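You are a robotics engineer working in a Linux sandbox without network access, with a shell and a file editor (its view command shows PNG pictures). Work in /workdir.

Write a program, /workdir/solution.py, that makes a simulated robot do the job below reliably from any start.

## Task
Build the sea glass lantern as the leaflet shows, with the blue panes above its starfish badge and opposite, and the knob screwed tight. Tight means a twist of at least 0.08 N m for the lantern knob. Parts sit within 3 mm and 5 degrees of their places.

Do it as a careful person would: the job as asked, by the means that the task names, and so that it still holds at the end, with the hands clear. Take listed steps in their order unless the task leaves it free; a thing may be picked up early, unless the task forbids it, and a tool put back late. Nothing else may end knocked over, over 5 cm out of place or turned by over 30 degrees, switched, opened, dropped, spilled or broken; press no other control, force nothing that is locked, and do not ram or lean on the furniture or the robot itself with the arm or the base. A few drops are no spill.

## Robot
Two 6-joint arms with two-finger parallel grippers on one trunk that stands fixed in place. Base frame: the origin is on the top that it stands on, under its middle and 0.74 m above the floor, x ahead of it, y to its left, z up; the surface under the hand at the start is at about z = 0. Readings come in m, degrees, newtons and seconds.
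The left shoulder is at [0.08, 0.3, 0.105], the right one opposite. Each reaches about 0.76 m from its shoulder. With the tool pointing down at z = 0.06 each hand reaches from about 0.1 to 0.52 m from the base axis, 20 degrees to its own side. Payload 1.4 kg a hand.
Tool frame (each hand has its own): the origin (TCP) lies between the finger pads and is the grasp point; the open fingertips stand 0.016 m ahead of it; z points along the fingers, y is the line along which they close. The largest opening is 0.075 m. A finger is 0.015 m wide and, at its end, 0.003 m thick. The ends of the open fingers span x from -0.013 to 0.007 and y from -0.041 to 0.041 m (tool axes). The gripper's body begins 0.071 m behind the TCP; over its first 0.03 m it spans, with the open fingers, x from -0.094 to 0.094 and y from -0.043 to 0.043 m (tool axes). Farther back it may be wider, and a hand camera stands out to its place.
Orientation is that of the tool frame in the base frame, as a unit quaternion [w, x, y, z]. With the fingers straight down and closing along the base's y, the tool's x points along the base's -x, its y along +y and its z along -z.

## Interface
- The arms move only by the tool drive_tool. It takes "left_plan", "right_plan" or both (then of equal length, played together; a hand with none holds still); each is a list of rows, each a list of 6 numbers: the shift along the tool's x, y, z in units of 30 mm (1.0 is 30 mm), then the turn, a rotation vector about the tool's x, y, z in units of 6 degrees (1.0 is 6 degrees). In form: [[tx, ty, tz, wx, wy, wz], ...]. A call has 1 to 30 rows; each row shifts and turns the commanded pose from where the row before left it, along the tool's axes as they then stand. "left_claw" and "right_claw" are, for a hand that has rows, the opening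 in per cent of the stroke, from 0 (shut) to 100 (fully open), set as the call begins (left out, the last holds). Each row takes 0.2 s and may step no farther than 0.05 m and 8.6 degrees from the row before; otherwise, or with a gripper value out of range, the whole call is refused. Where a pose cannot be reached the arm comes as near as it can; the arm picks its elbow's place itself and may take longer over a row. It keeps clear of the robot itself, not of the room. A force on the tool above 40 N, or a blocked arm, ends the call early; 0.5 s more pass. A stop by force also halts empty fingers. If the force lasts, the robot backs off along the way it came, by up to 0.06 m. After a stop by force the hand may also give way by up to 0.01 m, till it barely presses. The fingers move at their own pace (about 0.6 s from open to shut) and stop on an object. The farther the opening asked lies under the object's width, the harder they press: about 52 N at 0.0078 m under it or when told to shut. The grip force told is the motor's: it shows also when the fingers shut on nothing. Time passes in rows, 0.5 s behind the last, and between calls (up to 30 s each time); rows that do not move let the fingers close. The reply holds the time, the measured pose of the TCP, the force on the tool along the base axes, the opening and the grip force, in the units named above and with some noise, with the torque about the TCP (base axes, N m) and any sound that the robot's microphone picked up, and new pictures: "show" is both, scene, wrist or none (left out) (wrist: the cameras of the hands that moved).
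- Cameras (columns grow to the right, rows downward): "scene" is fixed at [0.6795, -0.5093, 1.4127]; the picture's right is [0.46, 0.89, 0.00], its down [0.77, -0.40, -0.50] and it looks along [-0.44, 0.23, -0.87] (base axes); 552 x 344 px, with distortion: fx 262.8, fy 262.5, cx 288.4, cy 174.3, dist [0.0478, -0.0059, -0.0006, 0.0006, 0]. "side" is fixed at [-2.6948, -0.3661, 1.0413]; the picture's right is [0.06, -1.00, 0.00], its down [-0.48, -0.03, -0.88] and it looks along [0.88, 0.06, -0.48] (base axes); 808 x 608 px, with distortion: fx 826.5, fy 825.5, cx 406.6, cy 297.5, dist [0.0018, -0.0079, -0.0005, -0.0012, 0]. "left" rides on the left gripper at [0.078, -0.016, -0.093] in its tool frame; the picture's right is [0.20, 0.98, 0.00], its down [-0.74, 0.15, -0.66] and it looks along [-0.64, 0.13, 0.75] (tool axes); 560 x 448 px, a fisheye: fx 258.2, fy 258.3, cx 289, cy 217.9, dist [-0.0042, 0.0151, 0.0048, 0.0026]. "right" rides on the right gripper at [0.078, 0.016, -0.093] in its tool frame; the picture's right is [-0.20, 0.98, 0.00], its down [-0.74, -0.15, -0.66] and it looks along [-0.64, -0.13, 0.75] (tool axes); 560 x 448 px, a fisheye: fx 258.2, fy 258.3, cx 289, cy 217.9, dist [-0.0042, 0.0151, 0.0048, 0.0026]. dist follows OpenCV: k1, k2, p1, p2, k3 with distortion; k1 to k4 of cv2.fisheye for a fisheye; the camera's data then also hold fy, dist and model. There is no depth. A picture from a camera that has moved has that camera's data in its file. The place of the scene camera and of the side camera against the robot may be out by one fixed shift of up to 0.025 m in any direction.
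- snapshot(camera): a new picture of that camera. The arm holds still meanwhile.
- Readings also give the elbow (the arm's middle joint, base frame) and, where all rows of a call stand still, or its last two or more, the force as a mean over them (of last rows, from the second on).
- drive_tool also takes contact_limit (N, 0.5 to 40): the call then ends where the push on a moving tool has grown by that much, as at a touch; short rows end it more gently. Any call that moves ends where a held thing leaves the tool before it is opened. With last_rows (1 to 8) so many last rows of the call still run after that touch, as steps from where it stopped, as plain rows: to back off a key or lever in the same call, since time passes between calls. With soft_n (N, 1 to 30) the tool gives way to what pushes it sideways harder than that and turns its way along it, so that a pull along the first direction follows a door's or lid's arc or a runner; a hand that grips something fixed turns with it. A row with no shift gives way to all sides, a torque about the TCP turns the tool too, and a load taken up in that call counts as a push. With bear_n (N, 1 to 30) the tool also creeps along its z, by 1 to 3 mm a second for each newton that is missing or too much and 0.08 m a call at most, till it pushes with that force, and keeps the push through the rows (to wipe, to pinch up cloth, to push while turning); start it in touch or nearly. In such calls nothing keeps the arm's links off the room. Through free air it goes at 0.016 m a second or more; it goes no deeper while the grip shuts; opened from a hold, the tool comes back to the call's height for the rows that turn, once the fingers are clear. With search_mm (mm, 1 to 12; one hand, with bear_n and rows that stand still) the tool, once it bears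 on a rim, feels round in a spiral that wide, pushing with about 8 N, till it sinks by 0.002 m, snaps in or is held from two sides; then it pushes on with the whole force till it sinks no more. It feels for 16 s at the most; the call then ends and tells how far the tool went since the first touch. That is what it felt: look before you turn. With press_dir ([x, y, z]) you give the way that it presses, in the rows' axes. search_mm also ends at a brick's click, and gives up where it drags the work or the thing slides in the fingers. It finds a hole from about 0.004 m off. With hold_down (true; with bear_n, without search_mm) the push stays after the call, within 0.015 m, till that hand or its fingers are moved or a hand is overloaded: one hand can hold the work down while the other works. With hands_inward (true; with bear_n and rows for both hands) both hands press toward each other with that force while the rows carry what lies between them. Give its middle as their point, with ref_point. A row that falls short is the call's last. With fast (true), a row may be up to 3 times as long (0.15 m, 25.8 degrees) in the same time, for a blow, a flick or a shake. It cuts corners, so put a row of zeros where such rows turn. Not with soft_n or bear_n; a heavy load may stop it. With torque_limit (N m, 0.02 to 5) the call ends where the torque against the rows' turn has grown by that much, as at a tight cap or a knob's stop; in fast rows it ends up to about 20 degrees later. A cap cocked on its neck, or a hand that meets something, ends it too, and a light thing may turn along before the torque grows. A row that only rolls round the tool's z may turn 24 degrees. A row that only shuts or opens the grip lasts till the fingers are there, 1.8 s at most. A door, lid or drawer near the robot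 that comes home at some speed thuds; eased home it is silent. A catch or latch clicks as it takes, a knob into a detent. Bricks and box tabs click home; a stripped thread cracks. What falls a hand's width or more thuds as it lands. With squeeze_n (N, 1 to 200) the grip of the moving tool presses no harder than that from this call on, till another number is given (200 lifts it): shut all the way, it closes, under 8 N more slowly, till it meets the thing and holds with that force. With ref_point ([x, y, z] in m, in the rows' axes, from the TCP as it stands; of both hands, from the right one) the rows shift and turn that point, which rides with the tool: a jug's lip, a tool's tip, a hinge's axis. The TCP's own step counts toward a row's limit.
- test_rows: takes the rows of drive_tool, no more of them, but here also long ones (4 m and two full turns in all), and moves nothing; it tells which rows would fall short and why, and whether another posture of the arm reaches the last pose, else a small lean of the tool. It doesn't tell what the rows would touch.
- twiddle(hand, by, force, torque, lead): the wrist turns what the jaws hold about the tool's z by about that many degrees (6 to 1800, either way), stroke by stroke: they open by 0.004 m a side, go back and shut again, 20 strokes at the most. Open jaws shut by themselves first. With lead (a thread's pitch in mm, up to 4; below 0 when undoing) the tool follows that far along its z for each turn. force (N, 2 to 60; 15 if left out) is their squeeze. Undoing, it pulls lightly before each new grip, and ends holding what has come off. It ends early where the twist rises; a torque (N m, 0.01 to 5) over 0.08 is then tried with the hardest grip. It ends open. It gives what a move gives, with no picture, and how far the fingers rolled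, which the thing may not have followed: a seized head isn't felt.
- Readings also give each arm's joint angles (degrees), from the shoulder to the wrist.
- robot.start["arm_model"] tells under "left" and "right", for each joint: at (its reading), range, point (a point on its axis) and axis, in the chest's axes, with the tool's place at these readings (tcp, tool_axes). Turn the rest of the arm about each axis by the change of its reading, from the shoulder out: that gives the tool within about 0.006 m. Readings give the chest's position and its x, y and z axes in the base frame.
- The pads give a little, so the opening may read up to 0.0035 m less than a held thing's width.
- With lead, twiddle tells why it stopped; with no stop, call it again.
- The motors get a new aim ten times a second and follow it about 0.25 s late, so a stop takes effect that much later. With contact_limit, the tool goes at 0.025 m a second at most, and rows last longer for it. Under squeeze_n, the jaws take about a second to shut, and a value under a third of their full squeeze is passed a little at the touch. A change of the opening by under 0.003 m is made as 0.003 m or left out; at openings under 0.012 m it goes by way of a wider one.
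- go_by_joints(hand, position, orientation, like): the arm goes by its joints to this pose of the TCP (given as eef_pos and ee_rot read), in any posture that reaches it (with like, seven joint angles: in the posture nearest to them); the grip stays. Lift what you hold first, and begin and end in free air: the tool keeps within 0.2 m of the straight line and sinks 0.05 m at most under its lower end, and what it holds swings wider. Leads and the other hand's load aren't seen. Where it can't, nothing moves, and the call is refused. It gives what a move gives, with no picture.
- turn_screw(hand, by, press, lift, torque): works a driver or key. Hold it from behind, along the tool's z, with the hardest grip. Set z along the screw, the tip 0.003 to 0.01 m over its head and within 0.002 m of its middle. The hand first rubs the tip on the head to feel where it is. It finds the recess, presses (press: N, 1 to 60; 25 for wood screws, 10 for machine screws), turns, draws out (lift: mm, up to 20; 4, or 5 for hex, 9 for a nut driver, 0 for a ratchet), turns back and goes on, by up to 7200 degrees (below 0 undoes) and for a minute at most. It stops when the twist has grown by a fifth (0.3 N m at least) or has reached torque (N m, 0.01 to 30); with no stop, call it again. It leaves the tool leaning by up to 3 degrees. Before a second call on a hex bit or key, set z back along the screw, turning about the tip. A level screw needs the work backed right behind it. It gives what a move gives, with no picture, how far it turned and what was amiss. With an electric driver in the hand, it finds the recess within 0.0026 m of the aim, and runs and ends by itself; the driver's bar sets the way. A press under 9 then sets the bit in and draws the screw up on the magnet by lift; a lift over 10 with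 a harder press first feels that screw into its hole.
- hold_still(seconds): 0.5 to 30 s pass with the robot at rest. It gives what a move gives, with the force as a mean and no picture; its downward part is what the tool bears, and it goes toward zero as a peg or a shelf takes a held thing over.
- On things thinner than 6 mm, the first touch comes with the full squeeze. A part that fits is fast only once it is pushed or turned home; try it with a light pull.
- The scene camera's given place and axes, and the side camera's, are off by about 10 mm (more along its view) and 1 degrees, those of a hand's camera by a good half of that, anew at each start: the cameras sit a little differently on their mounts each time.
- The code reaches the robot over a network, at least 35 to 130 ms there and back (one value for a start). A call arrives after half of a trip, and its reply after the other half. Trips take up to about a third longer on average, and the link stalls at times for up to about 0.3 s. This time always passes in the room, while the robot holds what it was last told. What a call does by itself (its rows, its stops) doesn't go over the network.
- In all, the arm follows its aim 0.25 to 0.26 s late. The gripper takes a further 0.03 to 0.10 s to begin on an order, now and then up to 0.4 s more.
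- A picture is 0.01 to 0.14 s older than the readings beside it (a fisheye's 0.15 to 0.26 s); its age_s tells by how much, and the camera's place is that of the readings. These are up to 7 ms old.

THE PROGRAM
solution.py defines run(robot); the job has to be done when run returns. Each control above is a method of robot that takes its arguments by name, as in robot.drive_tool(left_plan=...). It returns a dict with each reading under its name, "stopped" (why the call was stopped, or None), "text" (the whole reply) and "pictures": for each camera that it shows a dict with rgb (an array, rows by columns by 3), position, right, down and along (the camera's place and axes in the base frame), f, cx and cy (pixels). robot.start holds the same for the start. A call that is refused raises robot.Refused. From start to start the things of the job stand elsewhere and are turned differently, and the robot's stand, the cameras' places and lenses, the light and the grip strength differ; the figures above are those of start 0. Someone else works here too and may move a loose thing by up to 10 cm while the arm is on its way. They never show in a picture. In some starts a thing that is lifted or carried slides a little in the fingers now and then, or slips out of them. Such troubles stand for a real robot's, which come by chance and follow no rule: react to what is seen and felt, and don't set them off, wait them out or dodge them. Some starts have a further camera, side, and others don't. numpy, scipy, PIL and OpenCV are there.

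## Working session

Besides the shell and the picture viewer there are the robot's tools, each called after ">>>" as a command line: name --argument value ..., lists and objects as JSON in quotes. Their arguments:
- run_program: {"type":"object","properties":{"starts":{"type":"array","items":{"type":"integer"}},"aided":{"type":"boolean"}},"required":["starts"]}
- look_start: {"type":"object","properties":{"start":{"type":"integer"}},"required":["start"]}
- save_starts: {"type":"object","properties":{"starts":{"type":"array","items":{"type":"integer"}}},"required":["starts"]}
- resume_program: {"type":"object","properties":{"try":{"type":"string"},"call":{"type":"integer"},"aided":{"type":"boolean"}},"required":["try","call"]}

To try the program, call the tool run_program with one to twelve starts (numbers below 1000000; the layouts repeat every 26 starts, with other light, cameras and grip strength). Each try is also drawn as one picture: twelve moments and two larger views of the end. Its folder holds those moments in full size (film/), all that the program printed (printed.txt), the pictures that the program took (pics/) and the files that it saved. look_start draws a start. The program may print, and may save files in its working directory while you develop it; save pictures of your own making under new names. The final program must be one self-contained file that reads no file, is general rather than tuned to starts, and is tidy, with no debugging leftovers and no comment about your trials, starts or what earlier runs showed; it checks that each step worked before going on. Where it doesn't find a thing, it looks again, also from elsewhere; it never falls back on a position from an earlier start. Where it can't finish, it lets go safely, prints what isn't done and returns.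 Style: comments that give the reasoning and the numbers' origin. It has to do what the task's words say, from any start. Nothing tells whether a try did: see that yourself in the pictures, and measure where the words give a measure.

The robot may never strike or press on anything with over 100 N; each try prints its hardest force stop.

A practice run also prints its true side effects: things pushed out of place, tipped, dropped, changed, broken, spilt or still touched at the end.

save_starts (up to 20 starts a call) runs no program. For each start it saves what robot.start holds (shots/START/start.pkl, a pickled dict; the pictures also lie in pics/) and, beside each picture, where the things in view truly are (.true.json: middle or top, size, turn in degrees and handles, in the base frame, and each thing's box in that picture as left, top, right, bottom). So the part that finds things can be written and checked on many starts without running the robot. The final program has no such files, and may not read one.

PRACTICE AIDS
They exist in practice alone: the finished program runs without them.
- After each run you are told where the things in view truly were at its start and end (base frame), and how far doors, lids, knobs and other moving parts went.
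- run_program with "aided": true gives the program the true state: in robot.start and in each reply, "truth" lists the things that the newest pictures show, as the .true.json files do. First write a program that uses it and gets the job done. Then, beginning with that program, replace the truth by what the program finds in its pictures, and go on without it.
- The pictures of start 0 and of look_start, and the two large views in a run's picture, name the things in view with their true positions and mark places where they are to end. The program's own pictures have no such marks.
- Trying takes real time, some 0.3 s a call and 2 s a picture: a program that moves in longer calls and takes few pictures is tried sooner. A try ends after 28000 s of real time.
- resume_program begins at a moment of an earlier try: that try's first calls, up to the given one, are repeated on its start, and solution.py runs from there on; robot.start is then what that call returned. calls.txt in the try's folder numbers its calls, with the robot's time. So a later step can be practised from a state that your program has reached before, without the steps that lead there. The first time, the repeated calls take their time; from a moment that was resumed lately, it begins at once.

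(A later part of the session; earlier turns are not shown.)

```bash
cd /workdir && cat src/l_kit.py src/o_job.py
```

```text
# ----------------------------------------------------------------------------------------------
# Finding the kit.
# ----------------------------------------------------------------------------------------------

# Stances (azimuth, reach, height, tilt, roll) from which the camera sees all that the arm can
# reach; the second set also looks round the arm's own foot and behind the lantern. They lie high
# over the tallest part, so they are safe before anything has been seen.
SURVEY = [(-15, 0.22, 0.18, 12, 0), (25, 0.24, 0.18, 12, 0), (65, 0.22, 0.18, 12, 0),
          (45, 0.33, 0.21, 28, 20), (15, 0.33, 0.21, 28, 0), (-10, 0.38, 0.21, 28, -20)]
SECOND_SURVEY = [(-30, 0.3, 0.18, 10, -30), (-30, 0.28, 0.2, 22, 60), (0, 0.3, 0.18, 10, 60),
                 (45, 0.42, 0.22, 35, 60), (75, 0.3, 0.18, 10, 60), (90, 0.28, 0.2, 22, 60)]


class Kit:
    """The things on the bench. The base's axes are turned so that its badge faces along -y."""

    def __init__(self, world, arm):
        self.world, self.arm = world, arm
        self.surveys, self.racks = [SURVEY, SECOND_SURVEY], {}
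        # Up first, then round.
        rise = arm.planner.stance(arm.tool.q[0], 0.26, 0.185, 15, 0)
        arm.follow(arm.planner.solve(rise[None])[0], rest=0, right_claw=arm.claw(8 * MM))
        self.shots = self.survey(self.surveys.pop(0))
        self.base = self.insist("base", self.find_base)
        self.insist("starfish badge", self.find_badge)
        self.find("leaflet", leaflet_shape(), needed=False)
        # Large things first: once known, they are masked out in the search for the others.
        self.roof = self.find("roof", roof_shape())
        self.frame = self.find("top frame", frame_shape())
        self.panes = self.find_board("pane", PANE_RACKS, pane_shape("glass"), PANE_SEATS)
        self.posts = self.find_board("post", POST_RACKS, post_shape(), POST_SEATS)
        self.holder = self.find("candle holder", holder_shape())
        self.candle = self.find("candle", candle_shape())
        self.knob = self.find("knob", knob_shape())
        for thing in (self.roof, self.frame, self.holder, self.candle, self.knob):
            world.settle(thing)
        self.sort_panes()

    def visit(self, postures, *doubted):
        """Pictures from each of these postures that the arm finds a way to."""
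        shots = []
        for q in postures:
            with suppress(Trouble):
                self.arm.travel(q, rest=3, show="wrist")
                shots.append(self.arm.look(*doubted))
        return shots

    def survey(self, stances):
        arm, planner = self.arm, self.arm.planner
        q = planner.solve(np.array([planner.stance(*stance) for stance in stances]))[0]
        return self.visit(q[planner.clearance(q, arm.opening, planner.obstacles(), arm.load) > 20 * MM])

    def inspect(self, thing):
        return self.visit(self.arm.planner.vantages(thing, self.arm.opening, self.arm.load), thing)

    def insist(self, name, attempt, needed=True):
        """What the attempt finds in the pictures so far, or else in more from elsewhere."""
        while True:
            found = attempt()
            if found or (not self.surveys and not needed):
                return found
            if not self.surveys:
                raise Trouble(f"the {name} is not to be seen")
            self.shots += self.survey(self.surveys.pop(0))

    def find_base(self):
        # Till the base has shown how the arm errs, the pictures are too far apart to be joined.
        world, shape = self.world, base_shape()
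        for shot in self.shots[1:] + self.shots[:1]:
            found = world.seek(shape, [shot], least=0.8)
            if found:
                base = world.add("base", shape)
                order = sorted(self.shots, key=lambda other: np.abs(other.q - shot.q).sum())
                world.place(base, (found[0], order))
                world.floors.append((base, (68 * MM, 68 * MM), DECK * MM))
                spots = MM * np.array([(x, y, DECK) for x in (-55, -35, 0, 35, 55) for y in (-36, 36)])
                white = np.median(world.samples(base, spots, EZ, self.shots)[0], 0)
                world.white = white / white[1]
                return base
        return None

    def find_badge(self):
        """The badge is a blue plate, 40 mm wide, round the starfish in the middle of one side."""
        spots = MM * np.array([(x, -68, z) for x in (-15, -11, 11, 15) for z in (19, 23, 27)])
        for turn in (spin(90 * k) for k in range(4)):
            blue = self.world.samples(self.base, apply(turn, spots), -turn[:3, 1], self.shots)[1]["blue"]
            if blue.sum() > 0.4 * (len(blue) + 5):
                self.base.turn(turn)
                return True
        return False

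    def find(self, name, shape, needed=True):
        found = self.insist(name, lambda: self.world.seek(shape, self.shots), needed)
        if found:
            thing = self.world.add(name, shape)
            self.world.place(thing, found)
            return thing
        return None

    def find_board(self, name, racks, shape, seats):
        """A board is sought together with the four parts that stand in its racks."""
        world = self.world
        found = self.insist(name + " board",
                            lambda: world.seek(board_shape(racks, shape, seats), self.shots))
        board = world.add(name + " board", board_shape(racks))
        # They stand on the board itself, so their height and their lean are known closely.
        play = spread(np.array([0.8, 0.3, 0.15]), np.array([0.4, 0.15, 0.3]))
        parts = [world.add(name, shape, board, seat, play) for seat in seats]
        world.place(board, found)
        world.floors.append((board, (130 * MM, 120 * MM), BOARD * MM))
        self.racks[name] = board
        return parts

    def sort_panes(self):
        spots = MM * np.array([(x, 0, z) for x in range(-32, 33, 8) for z in range(30, 88, 8)])
        blueness = []
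        for pane in self.panes:
            faces = [self.world.samples(pane, spots, side * EY, self.shots)[1] for side in (-1, 1)]
            blue, green = (sum(face[colour].sum() for face in faces) for colour in ("blue", "green"))
            blueness.append((blue + 1) / (blue + green + 2))
        debug("blueness", np.round(blueness, 2))
        for rank, k in enumerate(np.argsort(blueness)):
            colour = "green" if rank < 2 else "blue"
            self.panes[k].name, self.panes[k].shape = colour + " pane", pane_shape(colour)

    def refind(self, thing, guesses=()):
        """Looks closely at where a thing was, and then all round, for where it is now. What rides
        on it is sought with it. A find counts once a look aimed at it has borne it out."""
        world, surveys, seen = self.world, [SURVEY, SECOND_SURVEY], []
        riders, shape, before = world.riders(thing), world.whole(thing), thing.pose()
        least = 0.5 if riders else 0.7 if thing is self.base else 0.55     # joints hide edges
        for _ in range(6):
            shots, aim = self.inspect(thing), apply(thing.pose(), shape.middle)
            if shots and not thing.shape.loose and thing.fit.match > 0.75:
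                return
            found = shots and world.seek(shape, shots, [thing, *riders], aim,
                                         [thing.pose(), *guesses], least)
            if found and np.linalg.norm(apply(found[0], shape.middle) - aim) < 30 * MM:
                break
            while surveys and not found:
                seen += self.survey(surveys.pop(0))
                found = seen and world.seek(shape, seen, [thing, *riders], least=least)
            if not found:
                raise Trouble(f"the {thing.name} is not to be seen")
            thing.put(None, found[0], slack(thing, 4, 5))
        T, shots = found
        # Of the turns at which it looks the same, the one nearest to how it stood.
        T = max(T @ turns_of(thing.shape), key=lambda turned: turned[:3, 0] @ before[:3, 0])
        moved = np.linalg.norm(apply(T, shape.middle) - apply(before, shape.middle))
        debug("refind", thing.name, "moved %.1f" % (moved / MM), "tilt %.0f" % angle_between(T[:3, 2], EZ), "at", apply(T, shape.middle).round(3).tolist())
        if shape.loose and not riders or moved > 8 * MM:
            world.place(thing, (T, shots))
            world.settle(thing)


# ----------------------------------------------------------------------------------------------
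# The job, in the leaflet's order.
# ----------------------------------------------------------------------------------------------

DETOUR = 25         # what it costs to lay a part down and grip it anew
TRIES = 10          # for each step
TWIST = 0.11        # N m: the 0.08 asked for, and the noise of the torque reading


class Job:
    def __init__(self, robot):
        self.world = World(robot.start)
        self.planner = Planner(self.world, robot.start)
        self.arm = Arm(robot, self.world, self.planner)
        self.mover = Mover(self.world, self.arm)
        self.kit = None
        self.random = np.random.default_rng(0)
        self.todo, self.fitted = [], []

    # Choosing grips, and places to lay a part down.

    def free_spots(self, thing):
        """The two roomiest level places within easy reach, between the arm's foot and the kit."""
        world, foot = self.world, self.world.chain.points[0]
        x, y = np.meshgrid(*[np.arange(-0.4, 0.4, 0.015)] * 2)
        spots = np.c_[x.ravel(), y.ravel(), 0 * x.ravel()] + foot * (1, 1, 0)
        known = ConvexHull(np.vstack([foot] + [apply(top.pose(), top.shape.corners)
                                               for top, _, _ in world.floors])[:, :2]).equations
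        spots = spots[(spots[:, :2] @ known[:, :2].T + known[:, 2]).max(1) < -20 * MM]
        spots[:, 2] = world.floor(spots)
        radius = thing.shape.radius
        steps = np.ptp([world.floor(spots + (radius + 10 * MM) * rot(EZ * a * DEG)[:, 0])
                        for a in range(0, 360, 30)] + [spots[:, 2]], axis=0)
        spots = spots[(steps == 0) & (spots[:, 2] <= BOARD * MM)]
        room = np.min([shape.distance(apply(inv(T), spots + (0, 0, 0.06)))
                       for shape, T in self.planner.fixed], 0) - 0.04
        for other in set(world.things) - {thing}:
            points = apply(other.pose(), other.shape.cloud)
            points = thin(points[other.shape.loose | (points[:, 2] > (BOARD + 4) * MM), :2], 10 * MM)
            room = np.minimum(room, np.linalg.norm(spots[:, None, :2] - points, axis=2).min(1, initial=1))
        reach = np.linalg.norm((spots - foot)[:, :2], axis=1)
        worth = np.minimum(room - radius, 0.07) - 0.4 * np.abs(reach - 0.29)
        worth[room < radius + 15 * MM] = -np.inf
        chosen = []
        while len(chosen) < 2 and np.isfinite(worth).any():
            chosen.append(spots[worth.argmax()])
            worth[np.linalg.norm(spots - chosen[-1], axis=1) < 0.08] = -np.inf
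        return chosen

    def rests(self, thing, handling, unsteady=False):
        """Where a part can be laid down: in its empty racks, or on free spots. Low over the table
        the hand turns a part by 80 degrees at most, so a round one may have to be let go unsteady,
        at 20 or 110 degrees, from where it tips upright or onto its side."""
        rests, shape = [], thing.shape
        tilts = {POST: (90,), PANE: ()}.get(handling, shape.tilts[:2])
        if unsteady:
            tilts = () if shape.period else (20, 110) + shape.tilts[2:]
        elif handling in (POST, PANE):
            name, seats, depth = ("post", POST_SEATS, 16) if handling is POST else ("pane", PANE_SEATS, 14)
            rests = [Seat(self.kit.racks[name], local, depth) for local in seats]
            others = [other for other in self.world.things if other is not thing and other.shape.loose]
            rests = [rest for rest in rests
                     if all(np.linalg.norm(rest.miss(other)) > 25 * MM for other in others)]
        poses = [shape.resting(yaw, tilt) for tilt in tilts
                 for yaw in range(0, 360 if tilt % 180 else max(shape.period, 1), 30)]
        return rests + [Seat(None, shift(*spot) @ T) for spot in self.free_spots(thing) for T in poses]

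    def choose(self, thing, handling, seat, failures):
        """The grip to take, how far to lift, and where to go then: to the seat, or to a rest from
        which there is a grip for the seat. After failures the costs are mixed up, so that the same
        is not tried again, and the margins are smaller."""
        planner, grips, leeway = self.planner, handling.grips, min(failures, 3)

        def rate(goal):
            return rate_seat(planner, thing, goal, handling, grips, leeway)[0].min(0)

        if not thing.shape.period:      # a round part's y axis is taken level
            thing.turn(spin(heading(thing.pose()[2, :2])))
        miss, lift = seat.miss(thing), handling.lift
        if np.hypot(*miss[:2]) < 20 * MM:       # it is stuck on the way into its seat
            lift = max(lift, seat.clear + 4 * MM - miss[2])
        start = rate_grips(planner, thing, thing.pose(), handling, grips, leeway, lift)[0]
        end = np.where(handling.final, rate(seat), np.inf)
        costs = handling.costs + 2 * failures * self.random.random(len(grips))
        stops, goals, turns = [start.min(0), end], [None, seat], turns_of(thing.shape)
        # Rests are weighed if the direct way is dear, and unsteady ones if there is no other.
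        reserves = [(2 * DETOUR, False), (10 * DETOUR, True)]
        for _ in range(40):
            stops[0] = start.min(0)
            legs = np.array(stops)[:, None] + stops + costs
            length, after = dijkstra(legs.min(2) + DETOUR, indices=1, return_predecessors=True)
            if reserves and length[0] > reserves[0][0]:
                goals += self.rests(thing, handling, reserves.pop(0)[1])
                stops += map(rate, goals[len(stops):])
                continue
            if not np.isfinite(length[0]):
                break
            k = legs[0, after[0]].argmin()
            turn = start[:, k].argmin()
            room = self.mover.aside(thing.pose() @ turns[turn] @ grips[k], handling.open)[2]
            if room > (1 - leeway / 3) * MM:
                debug("choose", thing.name, "cost %.1f" % (length[0] - DETOUR), "tilt %.0f" % (angle_between(grips[k][:3, 2], -EZ) * np.sign(grips[k][0, 2])), "height %.0f x %.0f" % (grips[k][2, 3] / MM, grips[k][0, 3] / MM), "goal", after[0], goals[after[0]].pose()[:3, 2:].T.ravel().round(2))
                thing.turn(turns[turn])
                return grips[k], lift, goals[after[0]]
            start[turn, k] = np.inf
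        raise Trouble(f"the hand finds no way to take the {thing.name} to its place")

    def park(self, thing, handling):
        """Lays the held part down where that is easiest. If the fingers stand out beyond it, it
        has to be let go a little above the table."""
        for gap in (0, 4 * MM, 9 * MM):
            hold = self.mover.hold(thing)[None]
            rests = [Seat(None, shift(z=gap) @ rest.local) if gap else rest
                     for rest in self.rests(thing, handling) if not (gap and rest.frame)]
            costs = np.array([rate_seat(self.planner, thing, rest, handling, hold, 2)[0].min()
                              for rest in rests])
            for k in np.argsort(costs)[:min(2, np.isfinite(costs).sum())]:
                with suppress(Trouble):
                    self.mover.put(thing, handling, rests[k])
                if not self.arm.held:
                    return
        raise Trouble(f"no place to lay the {thing.name} down")

    def take_out(self, thing, handling):
        """Takes a part out of a tight spot by whatever grip fits, and lays it down in the open.
        A square one may be gripped somewhat askew."""
        tight, turns = handling.tight, turns_of(thing.shape)
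        rolls = np.array([0, -20, 20] if thing.shape.period else [0])
        grips = np.concatenate([spin(roll) @ tight.grips for roll in rolls])
        costs = rate_grips(self.planner, thing, thing.pose(), tight, grips, 2, tight.lift)[0]
        costs += np.add.outer(np.abs(rolls) / 10, tight.costs).ravel() + 3 * self.random.random(costs.shape)
        for turn, k in zip(*np.unravel_index(np.argsort(costs, None)[:40], costs.shape)):
            hand = thing.pose() @ turns[turn] @ grips[k]
            if np.isfinite(costs[turn, k]) and self.mover.aside(hand, tight.open)[2] > 0:
                debug("take out", thing.name, "cost %.1f" % costs[turn, k], "grip", grips[k][:3].round(3).tolist())
                thing.turn(turns[turn])
                self.mover.pick(thing, tight, grips[k], tight.lift, 0.6)
                self.park(thing, handling)
                return

    # Fitting one part.

    def seated(self, thing, seat):
        """Whether the last picture shows the part in its seat."""
        return thing in self.world.things and not self.arm.held \
            and thing.fit.seen > 8 and thing.fit.match > 0.7 and seat.holds(thing)

    def release(self, handling):
        self.arm.open(max(handling.open, self.arm.opening))
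        with suppress(Trouble):
            self.mover.withdraw()

    def recover(self, thing, handling, seat, regrip):
        """Looks for where things are now. A part that is still held gets one more try as it is."""
        arm, kit = self.arm, self.kit
        if not arm.held:
            self.release(handling)
        kit.refind(kit.base)
        if arm.held and regrip:
            self.park(thing, handling)
        if not arm.held:
            if thing.parent in kit.racks.values():
                kit.refind(thing.parent)
            kit.refind(thing, [seat.pose()])

    def bring(self, thing, handling, seat, failures):
        """Takes a part to its seat, laying it down on the way as often as its grips need."""
        for _ in range(5):
            goal = seat
            if not self.arm.held:
                try:
                    hold, lift, goal = self.choose(thing, handling, seat, failures)
                except Trouble:
                    if handling.tight and failures > 1:
                        self.take_out(thing, handling)
                    raise
                self.mover.pick(thing, handling, hold, lift, 0.6 if failures else 0.75)
            self.mover.put(thing, handling, goal, 6 + 2 * failures,
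                           self.catches if goal.frame is self.kit.roof else None)
            if goal is seat:
                break
            self.kit.refind(thing)
        # A pane can wedge a centimetre short of home, which shows only from the side.
        if handling is PANE or not self.seated(thing, seat):
            self.kit.inspect(thing)
            debug_miss("inspected", thing, seat)
        if not self.seated(thing, seat):
            raise Trouble("it does not sit in its place")

    def fit(self, thing, handling, seat):
        debug("=====", thing.name)
        for count in range(TRIES):
            try:
                if count:
                    self.recover(thing, handling, seat, count % 2 == 0)
                elif thing.shape.radius < SMALL:
                    self.kit.refind(thing)      # how a small part lies shows only from near by
                if not self.seated(thing, seat):
                    self.bring(thing, handling, seat, count)
                thing.hand_over(seat.frame)
                return
            except Trouble as trouble:
                debug("TROUBLE", trouble)
                reason = trouble
        raise Trouble(f"{thing.name}: {reason}")

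    # The knob.

    def knob_height(self):
        """Looks, and tells how far the knob is over the roof's cap."""
        knob, roof = self.kit.knob, self.kit.roof
        roof.loosen(slack(roof, (1, 1, 0.3), (0.3, 0.3, 1)))        # its play in the frame
        self.world.jostle(roof)
        self.arm.look(roof)
        return (inv(roof.pose()) @ knob.pose())[2, 3] - CAP * MM

    def catches(self, knob, seat, offset, _):
        """Sets the knob on the stud. If the thread has caught, a light pull lifts the roof too."""
        mover, roof = self.mover, self.kit.roof
        mover.nudge_to(knob, seat, np.r_[offset, -0.5 * MM])
        debug("landed", self.knob_height() / MM)
        resting, before = roof.local, seat.pose(z=-0.5 * MM)
        mover.nudge_to(knob, seat, np.r_[offset, 6 * MM])
        roof.loosen(slack(roof, (0.5, 0.5, 3), 1.5))
        height = self.knob_height()
        debug("pulled", height / MM, "roof", (roof.local[2, 3] - resting[2, 3]) / MM)
        roof.put(self.kit.base, resting, slack(roof, 0.5, 0.3))
        # It stands 7.5 mm high in the thread and 10 mm on the stud. Cocked, it only hooks on.
        if height > 9 * MM or seat.skew(knob) > 8:
            return False
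        self.arm.nudge(knob.pose()[:3, 3], (before - knob.pose())[:3, 3])
        return True

    def sweep(self):
        """The grip and the headings for a stroke round the knob, of up to 105 degrees. The less the
        hand leans, the less the soft wrist has to bear."""
        knob, planner = self.kit.knob, self.planner
        headings, strokes = np.arange(180, -180, -5), []
        for tilt in (30, 35, 40, 45):
            hands = np.array([shift(*knob.pose()[:3, 3]) @ spin(a) @ grip(tilt, 9) for a in headings])
            q, reached = planner.solve(hands, leeway=-1)
            reached &= planner.clearance(q, 45 * MM, planner.obstacles([knob])) > 2 * MM
            for first, last in np.flatnonzero(np.diff(np.r_[0, reached, 0])).reshape(-1, 2):
                count = min(last - first, 22)
                strokes.append((count - 0.4 * tilt, tilt, headings[(first + last - count) // 2:][:count]))
        _, tilt, headings = max(strokes, key=lambda stroke: stroke[0], default=(0, 0, []))
        if len(headings) < 7:
            raise Trouble("the arm has no room to turn the knob")
        debug("sweep", headings[0], headings[-1], tilt)
        return grip(tilt, 9), headings

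    def screw(self):
        """The hand cannot stand upright over the lantern, so it swings round the knob, leaning,
        stroke by stroke. The thread has 6 turns of 1 mm. Once the knob is tight the pads slip on
        it, at 0.007 N m for each newton of squeeze, which spares the thread. They would soon walk
        off it, so the twist is read every 35 degrees."""
        arm, mover, base, knob = self.arm, self.mover, self.kit.base, self.kit.knob
        hold, headings = self.sweep()
        legs = np.array_split(np.arange(1, len(headings)), (len(headings) + 5) // 7)

        def hands():
            """Swinging round the base's axis draws the loose roof toward the middle."""
            axis = apply(base.pose(), (inv(base.pose()) @ knob.pose())[2, 3] * EZ)
            return np.array([shift(*axis) @ spin(a) @ hold for a in headings])

        middle = len(headings) // 2
        knob.turn(spin(headings[middle] - heading(knob.pose()[:3, 0])))
        mover.reach(knob, KNOB, hold)
        arm.follow(self.planner.solve(hands())[0][middle::-1], rest=2, touching=True)
        # The reading holds the joints' friction too, some 0.07 N m, which free strokes show.
        free, tight, turned, height = [[0.07] for _ in legs], 0, 0, self.knob_height()
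        while tight < 2:
            if turned > 10 * 360:
                raise Trouble("the knob does not come tight")
            mover.centre(hands()[0])
            mover.clasp(knob, KNOB, 30 if turned < 7.5 * 360 else 45)
            route = self.planner.solve(hands())[0]
            for leg, readings in zip(legs, free):
                # A push of 1.5 N keeps the roof down.
                arm.follow([q + arm.strain(q, -1.5 * EZ) for q in route[leg]], rest=2, touching=True)
                turned += 5 * len(leg)
                torque = arm.reply["right_torque"][2]
                debug("leg", leg[0], "torque", torque, "over %.2f" % (torque - np.median(readings)))
                if height < 3.5 * MM and torque - np.median(readings) > TWIST:
                    tight += 1
                    break
                tight = 0
                readings.append(torque)
            arm.follow(route[leg[-1] - 1::-1], rest=2, touching=True, wait=2, right_claw=arm.claw(42 * MM))
            arm.anchor()
            knob.loosen(slack(knob, 0.5, 0.5))
            height = self.knob_height()
            debug("stroke", turned, "torque", torque, "height %.1f" % (height / MM), "match %.2f" % knob.fit.match, "roof", self.kit.roof.local[:2, 3] / MM)
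        arm.follow(route[1:middle], touching=True)

    def tighten(self):
        for count in range(3):
            try:
                if count:
                    self.release(KNOB)
                    self.kit.refind(self.kit.base)
                self.screw()
                return self.release(KNOB)
            except Trouble as trouble:
                debug("TROUBLE", trouble)
                reason = trouble
        self.release(KNOB)
        raise reason

    # The whole.

    def steps(self):
        """Each seat, with the like parts that can go there and their handling. Far seats come
        before near ones, which would be in the arm's way. The heights are those measured on the
        built lantern."""
        kit, base, foot = self.kit, self.kit.base, self.world.chain.points[0]

        def outward(items):
            return sorted(items, key=lambda item: np.linalg.norm((item.pose()[:3, 3] - foot)[:2]))

        steps = [([kit.holder], HOLDER, Seat(base, shift(z=DECK * MM), entry=6)),
                 ([kit.candle], CANDLE, Seat(kit.holder, shift(z=3 * MM), entry=19))]
        sockets = [Seat(base, shift(x * PITCH * MM, y * PITCH * MM, 14.6 * MM), entry=17.4)
                   for x, y in CORNERS]
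        posts = outward(kit.posts)[::-1]
        steps += [(posts, POST, seat) for seat in outward(sockets)[::-1]]
        # A pane has to pass between the posts' pins before it meets their grooves.
        for colour, turns in (("blue", (0, 180)), ("green", (90, 270))):
            slots = [Seat(base, spin(turn) @ shift(0, -PITCH * MM, DECK * MM), entry=95, clear=105, drop=50)
                     for turn in turns]
            panes = outward(pane for pane in kit.panes if colour in pane.name)
            steps += [(panes, PANE, seat) for seat in outward(slots)[::-1]]
        return steps + [([kit.frame], FRAME, Seat(base, shift(z=127 * MM), entry=10)),
                        ([kit.roof], ROOF, Seat(base, shift(z=129 * MM), entry=8)),
                        ([kit.knob], KNOB, Seat(kit.roof, shift(z=(CAP + 7.5) * MM), entry=2.5))]

    def handiest(self, parts, handling, seat):
        """The first of some like parts that the hand has a way for."""
        for thing in parts[:-1]:
            with suppress(Trouble):
                self.choose(thing, handling, seat, 0)
                return thing
        return parts[-1]

    def find_kit(self):
        self.kit = Kit(self.world, self.arm)
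        self.todo = self.steps()

    def build(self):
        while self.todo:
            parts, handling, seat = self.todo[0]
            thing = self.handiest(parts, handling, seat)
            self.fit(thing, handling, seat)
            parts.remove(thing)
            self.fitted.append((thing, self.todo.pop(0)[2]))
            debug_save(self, str(13 - len(self.todo)))
        self.tighten()

    def astray(self):
        """The parts under the knob that a last look from two sides finds out of place."""
        self.kit.inspect(self.kit.base)
        debug("last look", *["%s %.0f %.2f %.1f %.1f;" % (t.name.split()[-1], t.fit.seen, t.fit.match, np.linalg.norm(s.miss(t, t.shape.middle)) / MM, s.skew(t)) for t, s in self.fitted])
        return [thing.name for thing, seat in self.fitted[:-1]
                if not seat.holds(thing) or thing.fit.seen > 15 and thing.fit.match < 0.4]

    def leave(self):
        """Lays down what is still held, and takes the hand well clear of the lantern."""
        arm, thing = self.arm, self.arm.held
        if thing:
            handling = self.todo[0][1]
            with suppress(Trouble):
                self.park(thing, handling)
            if arm.held:        # then straight down, till it bears on something
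                height = apply(thing.pose(), thing.shape.corners)[:, 2].min()
                with suppress(Trouble):
                    arm.slide(shift(z=-height) @ self.world.tool.pose(), 5 * MM, contact_limit=8)
                thing.hand_over(None)
                self.release(handling)
        if self.kit:
            self.kit.survey(SURVEY[:1])


def run(robot):
    job = Job(robot)
    try:
        job.find_kit()
        job.build()
        debug("DONE")
        for name in job.astray():
            print(f"Not done: the {name} no longer sits in its place")
    except Exception as trouble:        # whatever it is, the hand must not be left gripping
        debug("GAVE UP", trouble, "" if isinstance(trouble, Trouble) else __import__("traceback").format_exc())
        counts = Counter(parts[0].name for parts, _, _ in job.todo)
        left = [f"fit {count} x {name}" for name, count in counts.items()] if job.kit else ["fit the parts"]
        print(f"Stopped: {trouble}. Not done:", ", ".join(left + ["tighten the knob"]))
    try:
        job.leave()
    except Exception as trouble:
        print(f"The hand may not be clear of the lantern: {trouble}")
```

```bash
cd /workdir && cat src/i_world.py src/h_search.py
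```

```text
# ----------------------------------------------------------------------------------------------
# The world as the right hand's camera shows it. The fixed cameras are too far off to help: a
# pixel of theirs is 3 to 5 mm, and the fits have 0.2 mm of play.
# ----------------------------------------------------------------------------------------------

def camera_pose(data):
    axes = np.transpose([data["right"], data["down"], data["along"]])
    return pose(data["position"], Rotation.from_matrix(axes).as_matrix())


def slack(thing, shift_mm, turn_deg):
    """The covariance of a shift, and of a turn about the thing's middle."""
    A = adjoint(shift(*thing.shape.middle))
    return A @ spread(shift_mm, turn_deg) @ A.T


def sliding(thing, shift_mm, turn_deg):
    """The same for a thing that stays flat on the table."""
    return slack(thing, np.array([shift_mm, shift_mm, 0]), np.array([0, 0, turn_deg]))


def in_pads(thing, shift_mm, turn_deg):
    """The covariance of a held thing's shift and turn, given in the hand's axes at the pads."""
    A = adjoint(inv(thing.local) @ shift(z=6 * MM))
    return A @ spread(shift_mm, turn_deg) @ A.T


class Shot:
    """A picture, with the joint angles and the hand's shape that go with it."""

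    def __init__(self, picture, q, hand):
        self.picture, self.q, self.hand = picture, q, hand


class World:
    def __init__(self, start):
        self.belief = Belief()
        self.chain = Chain(start, "right")
        self.tool = Tool(self.belief, self.chain, self.chain.read(start))
        data = start["pictures"]["right"]
        # A hand camera's given place is said to be off by some 5 mm and half a degree.
        mount = inv(reading_pose(start, "right")) @ camera_pose(data)
        self.camera = Thing(self.belief, "camera", None, self.tool, mount,
                            spread(np.array([3.5, 5, 5]), 0.45))
        self.hand = Thing(self.belief, "hand", None, self.tool, cov=spread(0.1, 0.3))
        self.things = []
        self.floors = []                # (thing, half sizes, height) of tops that things stand on
        self.white = (1.03, 1.0, 0.92)  # warm room light, till the base's top tells better
        self.note(start)
        # The fingers show in every picture, and tell how the camera sits on its mount.
        self.track(self.hand, self.shot(start))

    def note(self, reply):
        self.tool.stand_at(self.chain.read(reply))
        self.hand.shape = hand_shape(round(reply["right_grip_width"] / MM, 1))

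    def shot(self, reply):
        return Shot(Picture(reply["pictures"]["right"]), self.tool.q, self.hand.shape)

    def add(self, name, shape, *where):
        self.things.append(Thing(self.belief, name, shape, *where))
        return self.things[-1]

    def riders(self, thing):
        return [other for other in self.things
                if other.parent is thing or (other.parent and other.parent.parent is thing)]

    def whole(self, thing):
        """The shape of a thing together with all that rides on it."""
        if not self.riders(thing):
            return thing.shape
        shape = Shape(period=360, rough=thing.shape.rough)
        for member in (thing, *self.riders(thing)):
            shape.include(member.shape, inv(thing.pose()) @ member.pose())
        return shape.finish()

    def carriers(self, thing):
        """The base or the board on which a thing rides, in a list that may be empty."""
        while thing is not None and thing.shape.loose:
            thing = thing.parent
        return [] if thing is None else [thing]

    def jostle(self, thing):
        """The base and the boards slide under a push of a few newtons on what they carry."""
        for carrier in self.carriers(thing):
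            carrier.loosen(sliding(carrier, 0.8, 0.6))

    def lose(self, thing):
        """Takes a thing that has fallen off the map. The search for it starts on the table below."""
        thing.hand_over(None)
        thing.local = shift(z=20 * MM - apply(thing.pose(), thing.shape.middle)[2]) @ thing.local
        self.things.remove(thing)

    # Following things that are known.

    def standing(self, back, shot, but):
        """The shapes that may hide the things in `but`, with their poses in the camera's axes."""
        hand = inv(self.camera.local) @ self.hand.local
        return [(shot.hand, hand)] * (self.hand not in but) + [
            (thing.shape, hand @ thing.local if thing.parent is self.hand else back @ thing.pose())
            for thing in self.things if thing not in but]

    def track(self, thing, shot, budged=None, whole=None):
        """Learns from the edges of the thing, or of the whole that it carries, in a picture. It is
        also tried that the thing has budged, by about this covariance or far more; that is
        believed only if it fits clearly better."""
        T, H = self.belief.relation(self.camera, thing)
        cov = H @ self.belief.cov @ H.T
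        others = self.standing(inv(self.camera.pose()), shot, [thing] + self.riders(thing) * bool(whole))
        fit, leeway = Fit(shot.picture, whole or thing.shape, T, cov, others), 0
        if fit.seen < 8 or not thing.shape.loose and fit.lever() < 2:
            budged = None       # too little shows to tell
        for scale in () if budged is None else (1, 6):
            wide = Fit(shot.picture, thing.shape, T, cov + scale * budged, others)
            debug_wide(thing, fit, wide, scale)
            if wide.match > max(0.7, fit.match) and wide.score > 1.05 * fit.score + 4:
                fit, leeway = wide, scale * budged
            if fit.match > 0.75:
                break
        thing.loosen(leeway)
        if fit.seen > 8 and fit.match > 0.55:
            fit.teach(self.belief, H)
        thing.fit = fit

    def observe(self, shot, doubted=()):
        """Follows all things, the best known first, as they pin down the camera for the rest.
        A held thing can only slide along the pads, and turn between them."""
        def doubt(thing):
            H = self.belief.relation(self.camera, thing)[1]
            return thing in last, np.trace((H @ self.belief.cov @ H.T)[3:, 3:]) * thing.shape.rough

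        last = [member for thing in doubted for member in (thing, *self.riders(thing))]
        for thing in sorted(self.things, key=doubt):
            budged = None
            if thing.parent is self.hand:
                budged = in_pads(thing, (3, 0.1, 3), (0.2, 5, 0.2))
            elif thing in doubted:
                budged = slack(thing, 4, 5) if thing.shape.loose else sliding(thing, 4, 3)
            self.track(thing, shot, budged)

    def replay(self, things, shots, whole=None):
        """Follows these things through earlier pictures."""
        now = self.tool.q
        for shot in shots:
            self.tool.stand_at(shot.q)
            for thing in things:
                self.track(thing, shot, whole=whole)
        self.tool.stand_at(now)

    # Finding things.

    def floor(self, points):
        """The height of the table, board or base under each point."""
        height = np.zeros(len(points))
        for thing, half, top in self.floors:
            inside = (np.abs(apply(inv(thing.pose()), points)[:, :2]) < half).all(1)
            height[inside] = top
        return height

    def view(self, shot, sought, lowest=BOARD):
        """Known things are masked out, but for the tops up to a height (mm)."""
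        flat = [thing for thing, _, top in self.floors if top <= lowest * MM]
        tool = self.tool.pose_at(shot.q)
        covers = [(thing.shape, tool @ thing.local if thing.parent is self.hand else thing.pose())
                  for thing in self.things if thing not in sought + flat]
        return View(shot.picture, tool @ self.camera.local, self.white, covers + [(shot.hand, tool)])

    def leaning(self, shape, T, sought):
        """Whether a thing at this pose lies across a step or against another thing."""
        corners = apply(T, shape.corners)
        around = np.vstack([corners + 3 * MM * np.array([x, y, 0]) for x, y in CORNERS])
        if not shape.loose:
            return False
        return np.ptp(self.floor(around)) > 0 or any(
            thing.shape.distance(apply(inv(thing.pose()), corners + (0, 0, 2 * MM))).min() < 0
            for thing in self.things if thing not in sought and thing.shape.loose)

    def doubt(self, shape, T, sought, shift_mm):
        """The covariance of a pose that a search has given."""
        A = adjoint(inv(T) @ shift(*apply(T, shape.middle)))
        turn = np.clip(0.25 / shape.radius, 2, 10)
        tilt = turn if self.leaning(shape, T, sought) else 2
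        return A @ spread(shift_mm, np.array([tilt, tilt, turn])) @ A.T

    def seek(self, shape, shots, sought=(), near=None, guesses=(), least=0.55):
        """The pose at which the pictures show the shape, anywhere within the arm's reach or near
        a point, and the pictures in the order of how well they show it; None if they don't.
        `sought` are the known things that the shape stands for."""
        sought, step = list(sought), grid_step(shape)
        if near is None:
            x, y = np.meshgrid(np.arange(-0.1, 0.72, step), np.arange(-0.5, 0.6, step))
        else:
            x, y = np.meshgrid(*[np.arange(-0.13, 0.13, step)] * 2)
        grid = np.stack([x, y, 0 * x], 2) + (self.chain.points[0] if near is None else near)
        grid[..., 2] = shape.loose * self.floor(grid.reshape(-1, 3)).reshape(x.shape)

        def aslant(poses):
            return [min(20, 0.7 / shape.radius) if self.leaning(shape, T, sought) else 1.5
                    for T in poses]

        # A part that was known may have fallen on the base, which looks much like some parts.
        searches = [(BOARD, least), (DECK, 0.75)][:2 if sought and shape.loose else 1]
        best, found = 0.7, None
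        for lowest, needed in searches:
            views = [self.view(shot, sought, lowest) for shot in shots]
            for seed, score, guessed in search(views, shape, grid, aslant, guesses):
                cov = self.doubt(shape, seed, sought, 3 + shape.radius / (40 * MM))
                fits = [Fit(shot.picture, shape, view.back @ seed, cov,
                            self.standing(view.back, shot, sought))
                        for shot, view in zip(shots, views)]
                seen = np.array([fit.seen / np.linalg.norm(fit.pose[:3, 3]) for fit in fits])
                shown = seen * [fit.match for fit in fits]
                match = shown.sum() / (seen.sum() + 1e-9)
                # Some 40 per cent of the edge points find a step by chance.
                surplus = sum(max(fit.score - 0.6 * fit.seen, 0) for fit in fits)
                # A guess may lie in front of known things, which the search masks out.
                if guessed and match > 0.7:
                    tint = self.tint(shape, [fit.pose for fit in fits], shots, views, sought)
                    score = max(score, 0.6 * min(tint, 0.5))
                worth = score * match ** 2 * surplus ** 0.5
                debug("  seed", seed[:3, 3].round(3), "tilt %.0f colour %.2f match %.2f worth %.2f" % (angle_between(seed[:3, 2], EZ), score, match, worth))
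                if match > needed and worth > best:
                    best, found = worth, (seed, [shots[k] for k in np.argsort(-shown)])
        return found

    def settle(self, thing):
        """A thing that lies wholly on one top, nearly as it would rest there, does rest there."""
        T, shape = thing.pose(), thing.shape
        tilt = angle_between(T[:3, 2], EZ)
        rest = min(shape.tilts, key=lambda rest: abs(rest - tilt))
        if abs(tilt - rest) > 12 or self.leaning(shape, T, [thing]):
            return
        middle = apply(T, shape.middle)
        turn = spin(rest - tilt, unit(np.cross(EZ, T[:3, 2])))
        level = shift(*middle) @ turn @ shift(*-middle) @ T
        level[2, 3] -= apply(level, shape.corners)[:, 2].min()
        level[2, 3] += self.floor(middle[None])[0] if shape.loose else 0
        if abs(level[2, 3] - T[2, 3]) < 8 * MM + 0.2 * shape.radius:
            A = adjoint(inv(level) @ shift(*apply(level, shape.middle)))
            if rest % 180:      # on its side it may still roll, and its shape is known less well
                cov = A @ spread(np.array([500, 500, 0.6]), np.array([2, 2, 200])) @ A.T \
                    + spread(0, np.array([0, 0, 200 * (shape.period == 0)]))
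            else:
                cov = A @ spread(np.array([500, 500, 0.2]), np.array([0.1, 0.1, 200])) @ A.T
            thing.confine(None, level, cov)

    def place(self, thing, found):
        """Puts a thing where it was found, and refines that with the pictures that show it. The
        edges of a bare board are easily mistaken, so what it carries is first fitted with it."""
        T, shots = found
        if thing not in self.things:
            self.things.append(thing)
        thing.put(None, T, self.doubt(thing.shape, T, [thing], 4 + thing.shape.radius / (8 * MM)))
        if not thing.shape.loose:
            self.settle(thing)
        self.replay([thing], shots, self.whole(thing))
        self.replay(self.riders(thing), shots)
        T = thing.pose()
        if thing.shape.stripes and abs(T[2, 2]) < 0.7:      # it lies, maybe the other way round
            debug("stripe %.0f flipped %.0f" % (self.contrast(thing, T, shots), self.contrast(thing, T @ thing.shape.flip, shots)))
            if self.contrast(thing, T @ thing.shape.flip, shots) > self.contrast(thing, T, shots) + 10:
                self.place(thing, (T @ thing.shape.flip, shots))

    def in_sight(self, T, points, normals, shot, view, sought):
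        """Which points on the surface of a thing at pose T, in the camera's axes, the picture
        shows, and their pixels."""
        X = apply(T, points)
        pixels = shot.picture.project(X)
        seen = (-unit(X) @ T[:3, :3] * normals).sum(1) > 0.2
        for shape, place in self.standing(view.back, shot, sought):
            seen &= ~shape.hides(inv(place)[:3, 3], apply(inv(place), X), 2 * MM)
        seen &= shot.picture.at(shot.picture.valid, pixels) > 0
        return seen, pixels[seen]

    def tint(self, shape, poses, shots, views, sought):
        """How well a shape, at its pose in each picture, shows its own colours."""
        points, normals, paints = (a[:400] for a in shape.skin)
        agreed = []
        for T, shot, view in zip(poses, shots, views):
            seen, pixels = self.in_sight(T, points, normals, shot, view, sought)
            agreed += list(np.choose(paints[seen], shot.picture.at(view.colours, pixels).T))
        debug("  tint", len(agreed), "%.2f" % (sum(agreed) / (len(agreed) + 5)))
        return sum(agreed) / (len(agreed) + 5)

    def contrast(self, thing, T, shots):
        """By how many grey levels the stripe of a thing at pose T stands out from both sides of it.
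        A stripe gives 15 to 60 and a bare surface about 2; one that is out of sight counts as 8."""
        stripes, contrasts = thing.shape.stripes, [8]
        for shot in shots:
            picture, back = shot.picture, inv(self.tool.pose_at(shot.q) @ self.camera.local)
            bearing = heading(inv(back @ T)[:2, 3])
            rows = apply(back @ T, stripes[min(stripes, key=lambda a: abs(wrap(a - bearing, 360)))])
            seen = np.ones(rows.shape[1], bool)
            for X in rows[::2]:
                seen &= picture.at(picture.valid, picture.project(X)) > 0
                seen &= ~thing.shape.hides(inv(back @ T)[:3, 3], apply(inv(back @ T), X), -0.2 * MM)
                for shape, place in self.standing(back, shot, [thing]):
                    seen &= ~shape.hides(inv(place)[:3, 3], apply(inv(place), X), 1.5 * MM)
            soft = cv2.GaussianBlur(picture.channels, (0, 0), 1)
            left, middle, right = (picture.at(soft, picture.project(X)) for X in rows)
            contrast = np.sqrt(((middle - left) * (middle - right)).sum(1).clip(0))
            contrast[(middle[:, 0] > left[:, 0]) & thing.shape.dark_stripe] = 0
            contrasts += list(contrast[seen])
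        return np.mean(contrasts)

    def samples(self, thing, points, normal, shots):
        """The pixels at points of one of the thing's faces, in the pictures that show that face,
        and how well they agree with each colour."""
        rgb, colours = [], []
        for shot in shots:
            view = self.view(shot, [thing])
            pixels = self.in_sight(view.back @ thing.pose(), points, normal, shot, view, [thing])[1]
            rgb.append(shot.picture.at(shot.picture.rgb, pixels))
            colours.append(shot.picture.at(view.colours, pixels))
        return np.vstack(rgb), dict(zip(COLOURS, np.vstack(colours).T))


# ----------------------------------------------------------------------------------------------
# Searching pictures for a shape whose place is not known.
# ----------------------------------------------------------------------------------------------

SMALL = 0.05        # the radius under which a thing counts as small


def sphere_points(count):
    z = 1 - (2 * np.arange(count) + 1) / count
    a = np.arange(count) * np.pi * (3 - 5 ** 0.5)
    return np.c_[np.sqrt(1 - z * z) * np.cos(a), np.sqrt(1 - z * z) * np.sin(a), z]


class View:
    """A picture made ready for a search: the camera's pose, its colours, and what is not yet
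    covered by known things (shape, pose)."""

    def __init__(self, picture, camera, white, covers):
        self.picture, self.back = picture, inv(camera).astype(np.float32)
        self.colours = picture.colours(white)
        self.soft = cv2.GaussianBlur(picture.channels, (0, 0), 1.2)
        steps = np.linalg.norm(np.gradient(self.soft, axis=(0, 1)), axis=(0, 3))
        steps = cv2.dilate(steps * picture.valid, np.ones((25, 25), np.uint8))
        self.busy = steps / (steps + 8)
        self.free = picture.valid.copy()
        for shape, T in covers:
            for hull, _ in shape.solids:
                triangles = hull.points[hull.simplices]
                X = apply(self.back @ T, np.vstack([hull.points, triangles.mean(1),
                                                    *(triangles + triangles[:, [1, 2, 0]]) / 2]))
                X = X[X[:, 2] > 0.1 * np.linalg.norm(X, axis=1)]
                if len(X) > 2:
                    rim = cv2.convexHull(picture.project(X).astype(np.int32))
                    cv2.fillConvexPoly(self.free, rim, 0)

    def agreement(self, X, paints):
        """For sets of spots in the camera's axes: how well they show their colours, and how much
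        that counts, by the share of them that is in sight."""
        pixels = self.picture.project(X.astype(np.float32))
        free = self.picture.at(self.free, pixels)
        x, y = np.moveaxis((pixels * free[..., None]).astype(int), 2, 0)
        return (self.colours[y, x, paints] * free).sum(1) / (free.sum(1) + 1e-6), free.mean(1) ** 2


class Template:
    """What a shape looks like from each side: coloured spots, and edges with the way across."""
    SIDES = sphere_points(160)
    COUNT = 40

    def __init__(self, shape):
        self.shape = shape
        size = (len(self.SIDES), self.COUNT)
        self.made = np.zeros(size[0], bool)
        self.spots, self.edges, self.across = np.zeros((3, *size, 3), np.float32)
        self.paints, self.dark = np.zeros((2, *size), int)

    def make(self, k):
        shape, side, random = self.shape, self.SIDES[k], np.random.default_rng(k)
        eye = shape.middle + 0.35 * side
        points, normals, paints = (a[:600] for a in shape.skin)
        chance = np.maximum(normals @ side, 0) * ~shape.hides(eye, points, -0.15 * MM)
        # Each colour gets its say, however little of it there is.
        chance /= np.sqrt(np.bincount(paints, chance)[paints] + 1)
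        pick = random.choice(len(points), self.COUNT, p=chance / chance.sum())
        self.spots[k], self.paints[k] = points[pick], paints[pick]
        points, tangents, dark, line = shape.edges(eye)
        across = np.cross(tangents, side)
        seen = np.flatnonzero(shape.shows(eye, points, line) & (np.linalg.norm(across, axis=1) > 0.3))
        pick = seen[np.linspace(0, len(seen) - 1, self.COUNT).astype(int)] if len(seen) else 0
        self.edges[k], self.across[k] = points[pick], unit(across[pick])
        self.dark[k] = np.sign((across[pick] * dark[pick]).sum(-1))
        self.made[k] = True

    def rate(self, views, poses, width=None):
        """How well the colours agree, for each pose; with a width, times how much the picture
        changes over that width across the edges."""
        total, weight = np.zeros((2, len(poses)))
        for view in views:
            picture, T = view.picture, view.back @ poses.astype(np.float32)
            middle = apply(T, self.shape.middle)
            side = (-(middle[:, None] @ T[:, :3, :3])[:, 0] @ self.SIDES.T.astype(np.float32)).argmax(1)
            for k in np.unique(side[~self.made[side]]):
                self.make(k)
            value, share = view.agreement(apply(T, self.spots[side]), self.paints[side])
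            if width:
                one, two = (picture.project(apply(T, self.edges[side] + e * self.across[side]))
                            for e in (width, -width))
                both = picture.at(view.free, one) * picture.at(view.free, two)
                change = picture.at(view.soft, one) - picture.at(view.soft, two)
                size = np.linalg.norm(change, axis=2) * (change[..., 0] * self.dark[side] <= 0)
                value *= (both * size / (size + 30)).sum(1) / (both.sum(1) + 4)
            total, weight = total + share * value, weight + share
        return total / (weight + 0.25)


def scatter(random, poses, middle, shift_mm, turn_deg):
    """The poses, each shifted along and turned about the table's axes at random."""
    moved = poses.copy()
    turn = Rotation.from_rotvec(random.normal(size=(len(poses), 3)) * turn_deg * DEG).as_matrix()
    moved[:, :3, :3] = turn @ poses[:, :3, :3]
    moved[:, :3, 3] += apply(poses, middle) - apply(moved, middle) \
        + random.normal(size=(len(poses), 3)) * shift_mm * MM
    return moved


def distinct(poses, scores, shape, count):
    """The best poses, none of them near a better one."""
    marks = apply(poses, [shape.middle, shape.middle + shape.radius * EZ / 2])
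    left, chosen = np.argsort(-scores), []
    while len(left) and len(chosen) < count:
        chosen.append(left[0])
        left = left[np.linalg.norm(marks[left] - marks[left[0]], axis=2).max(1) > shape.radius / 3]
    return poses[chosen], scores[chosen]


def grid_step(shape):
    return float(np.clip(shape.radius / 6, 6 * MM, 16 * MM))


def likely_places(views, shape, rests, grid, count):
    """Sifts a grid of places (rows, columns, 3) with spots taken from all resting poses."""
    random = np.random.default_rng(0)
    points, normals, paints = (a[:400] for a in shape.skin)
    poses = rests[random.integers(len(rests), size=len(points))]
    up = np.argsort(-(poses[:, 2, :3] * normals).sum(1) + random.random(len(points)))[:20]
    spots = (poses[up, :3, :3] @ points[up, :, None])[..., 0] + poses[up, :3, 3]
    places = grid.reshape(-1, 3)
    total, weight = np.zeros((2, len(places)))
    for view in views:
        middles = view.picture.project(apply(view.back, places + spots.mean(0)))
        near = np.flatnonzero(np.abs(middles - view.picture.centre).max(1) < 300)
        value, share = view.agreement(apply(view.back, places[near, None] + spots), paints[up])
        if shape.radius < SMALL:
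            # Walls and glare have pale colours too, but no sharp edges.
            value *= view.picture.at(view.busy, middles[near])
        total[near] += share * value
        weight[near] += share
    score = (total / (weight + 0.25)).reshape(grid.shape[:2]).astype(np.float32)
    if shape.radius < SMALL:
        # No one patch may crowd out the others: only its best place and those around count.
        patch = np.ones((5, 5), np.uint8)
        score = cv2.dilate(score * (score == cv2.dilate(score, np.ones((7, 7), np.uint8))), patch)
    return places[np.argsort(-score.ravel())[:count]]


def search(views, shape, grid, aslant, guesses):
    """The likeliest few poses of a shape that rests on one of the grid's places, and the guesses,
    each with its score and whether it is a guess. aslant(poses) tells by how many degrees it may
    lean there."""
    template, random = Template(shape), np.random.default_rng(0)
    step_mm = grid_step(shape) / MM
    step_deg = np.clip(1.3 * grid_step(shape) / shape.radius / DEG, 10, 30)
    rests = np.array([shape.resting(yaw, tilt) for tilt in shape.tilts for yaw in
                      np.arange(0, max(shape.period, 1) if tilt % 180 == 0 else 360, step_deg)])
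    places = likely_places(views, shape, rests, grid, min(1200, 20000 // len(rests)))
    poses = np.tile(rests, (len(places), 1, 1))
    poses[:, :3, 3] += np.repeat(places, len(rests), 0)
    scores = np.concatenate([template.rate(views, part, 0.5 * step_mm * MM)
                             for part in np.array_split(poses, len(poses) // 2000 + 1)])
    # The best few are refined by ever smaller random steps, down to what an edge fit can bridge.
    seeds = distinct(poses, scores, shape, 24)[0]
    for share in (0.6, 0.5, 0.3, 0.2):
        turns = np.outer(aslant(seeds), (1, 1, 0)) + step_deg * EZ
        poses, turns = (np.repeat(a, 1600 // len(seeds), 0) for a in (seeds, turns))
        poses = scatter(random, poses, shape.middle, share * np.array([step_mm, step_mm, 4]),
                        share * turns).reshape(len(seeds), -1, 4, 4)
        poses[:, 0] = seeds
        width = max(2, 0.7 * share * step_mm) * MM
        scores = template.rate(views, poses.reshape(-1, 4, 4), width).reshape(len(seeds), -1)
        seeds, scores = distinct(poses[np.arange(len(seeds)), scores.argmax(1)], scores.max(1),
                                 shape, max(6, len(seeds) * 2 // 3))
    guessed = [False] * len(seeds[:6]) + [True] * len(guesses)
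    seeds = np.array([*seeds[:6], *guesses])
    return zip(seeds, template.rate(views, seeds, width), guessed)
```

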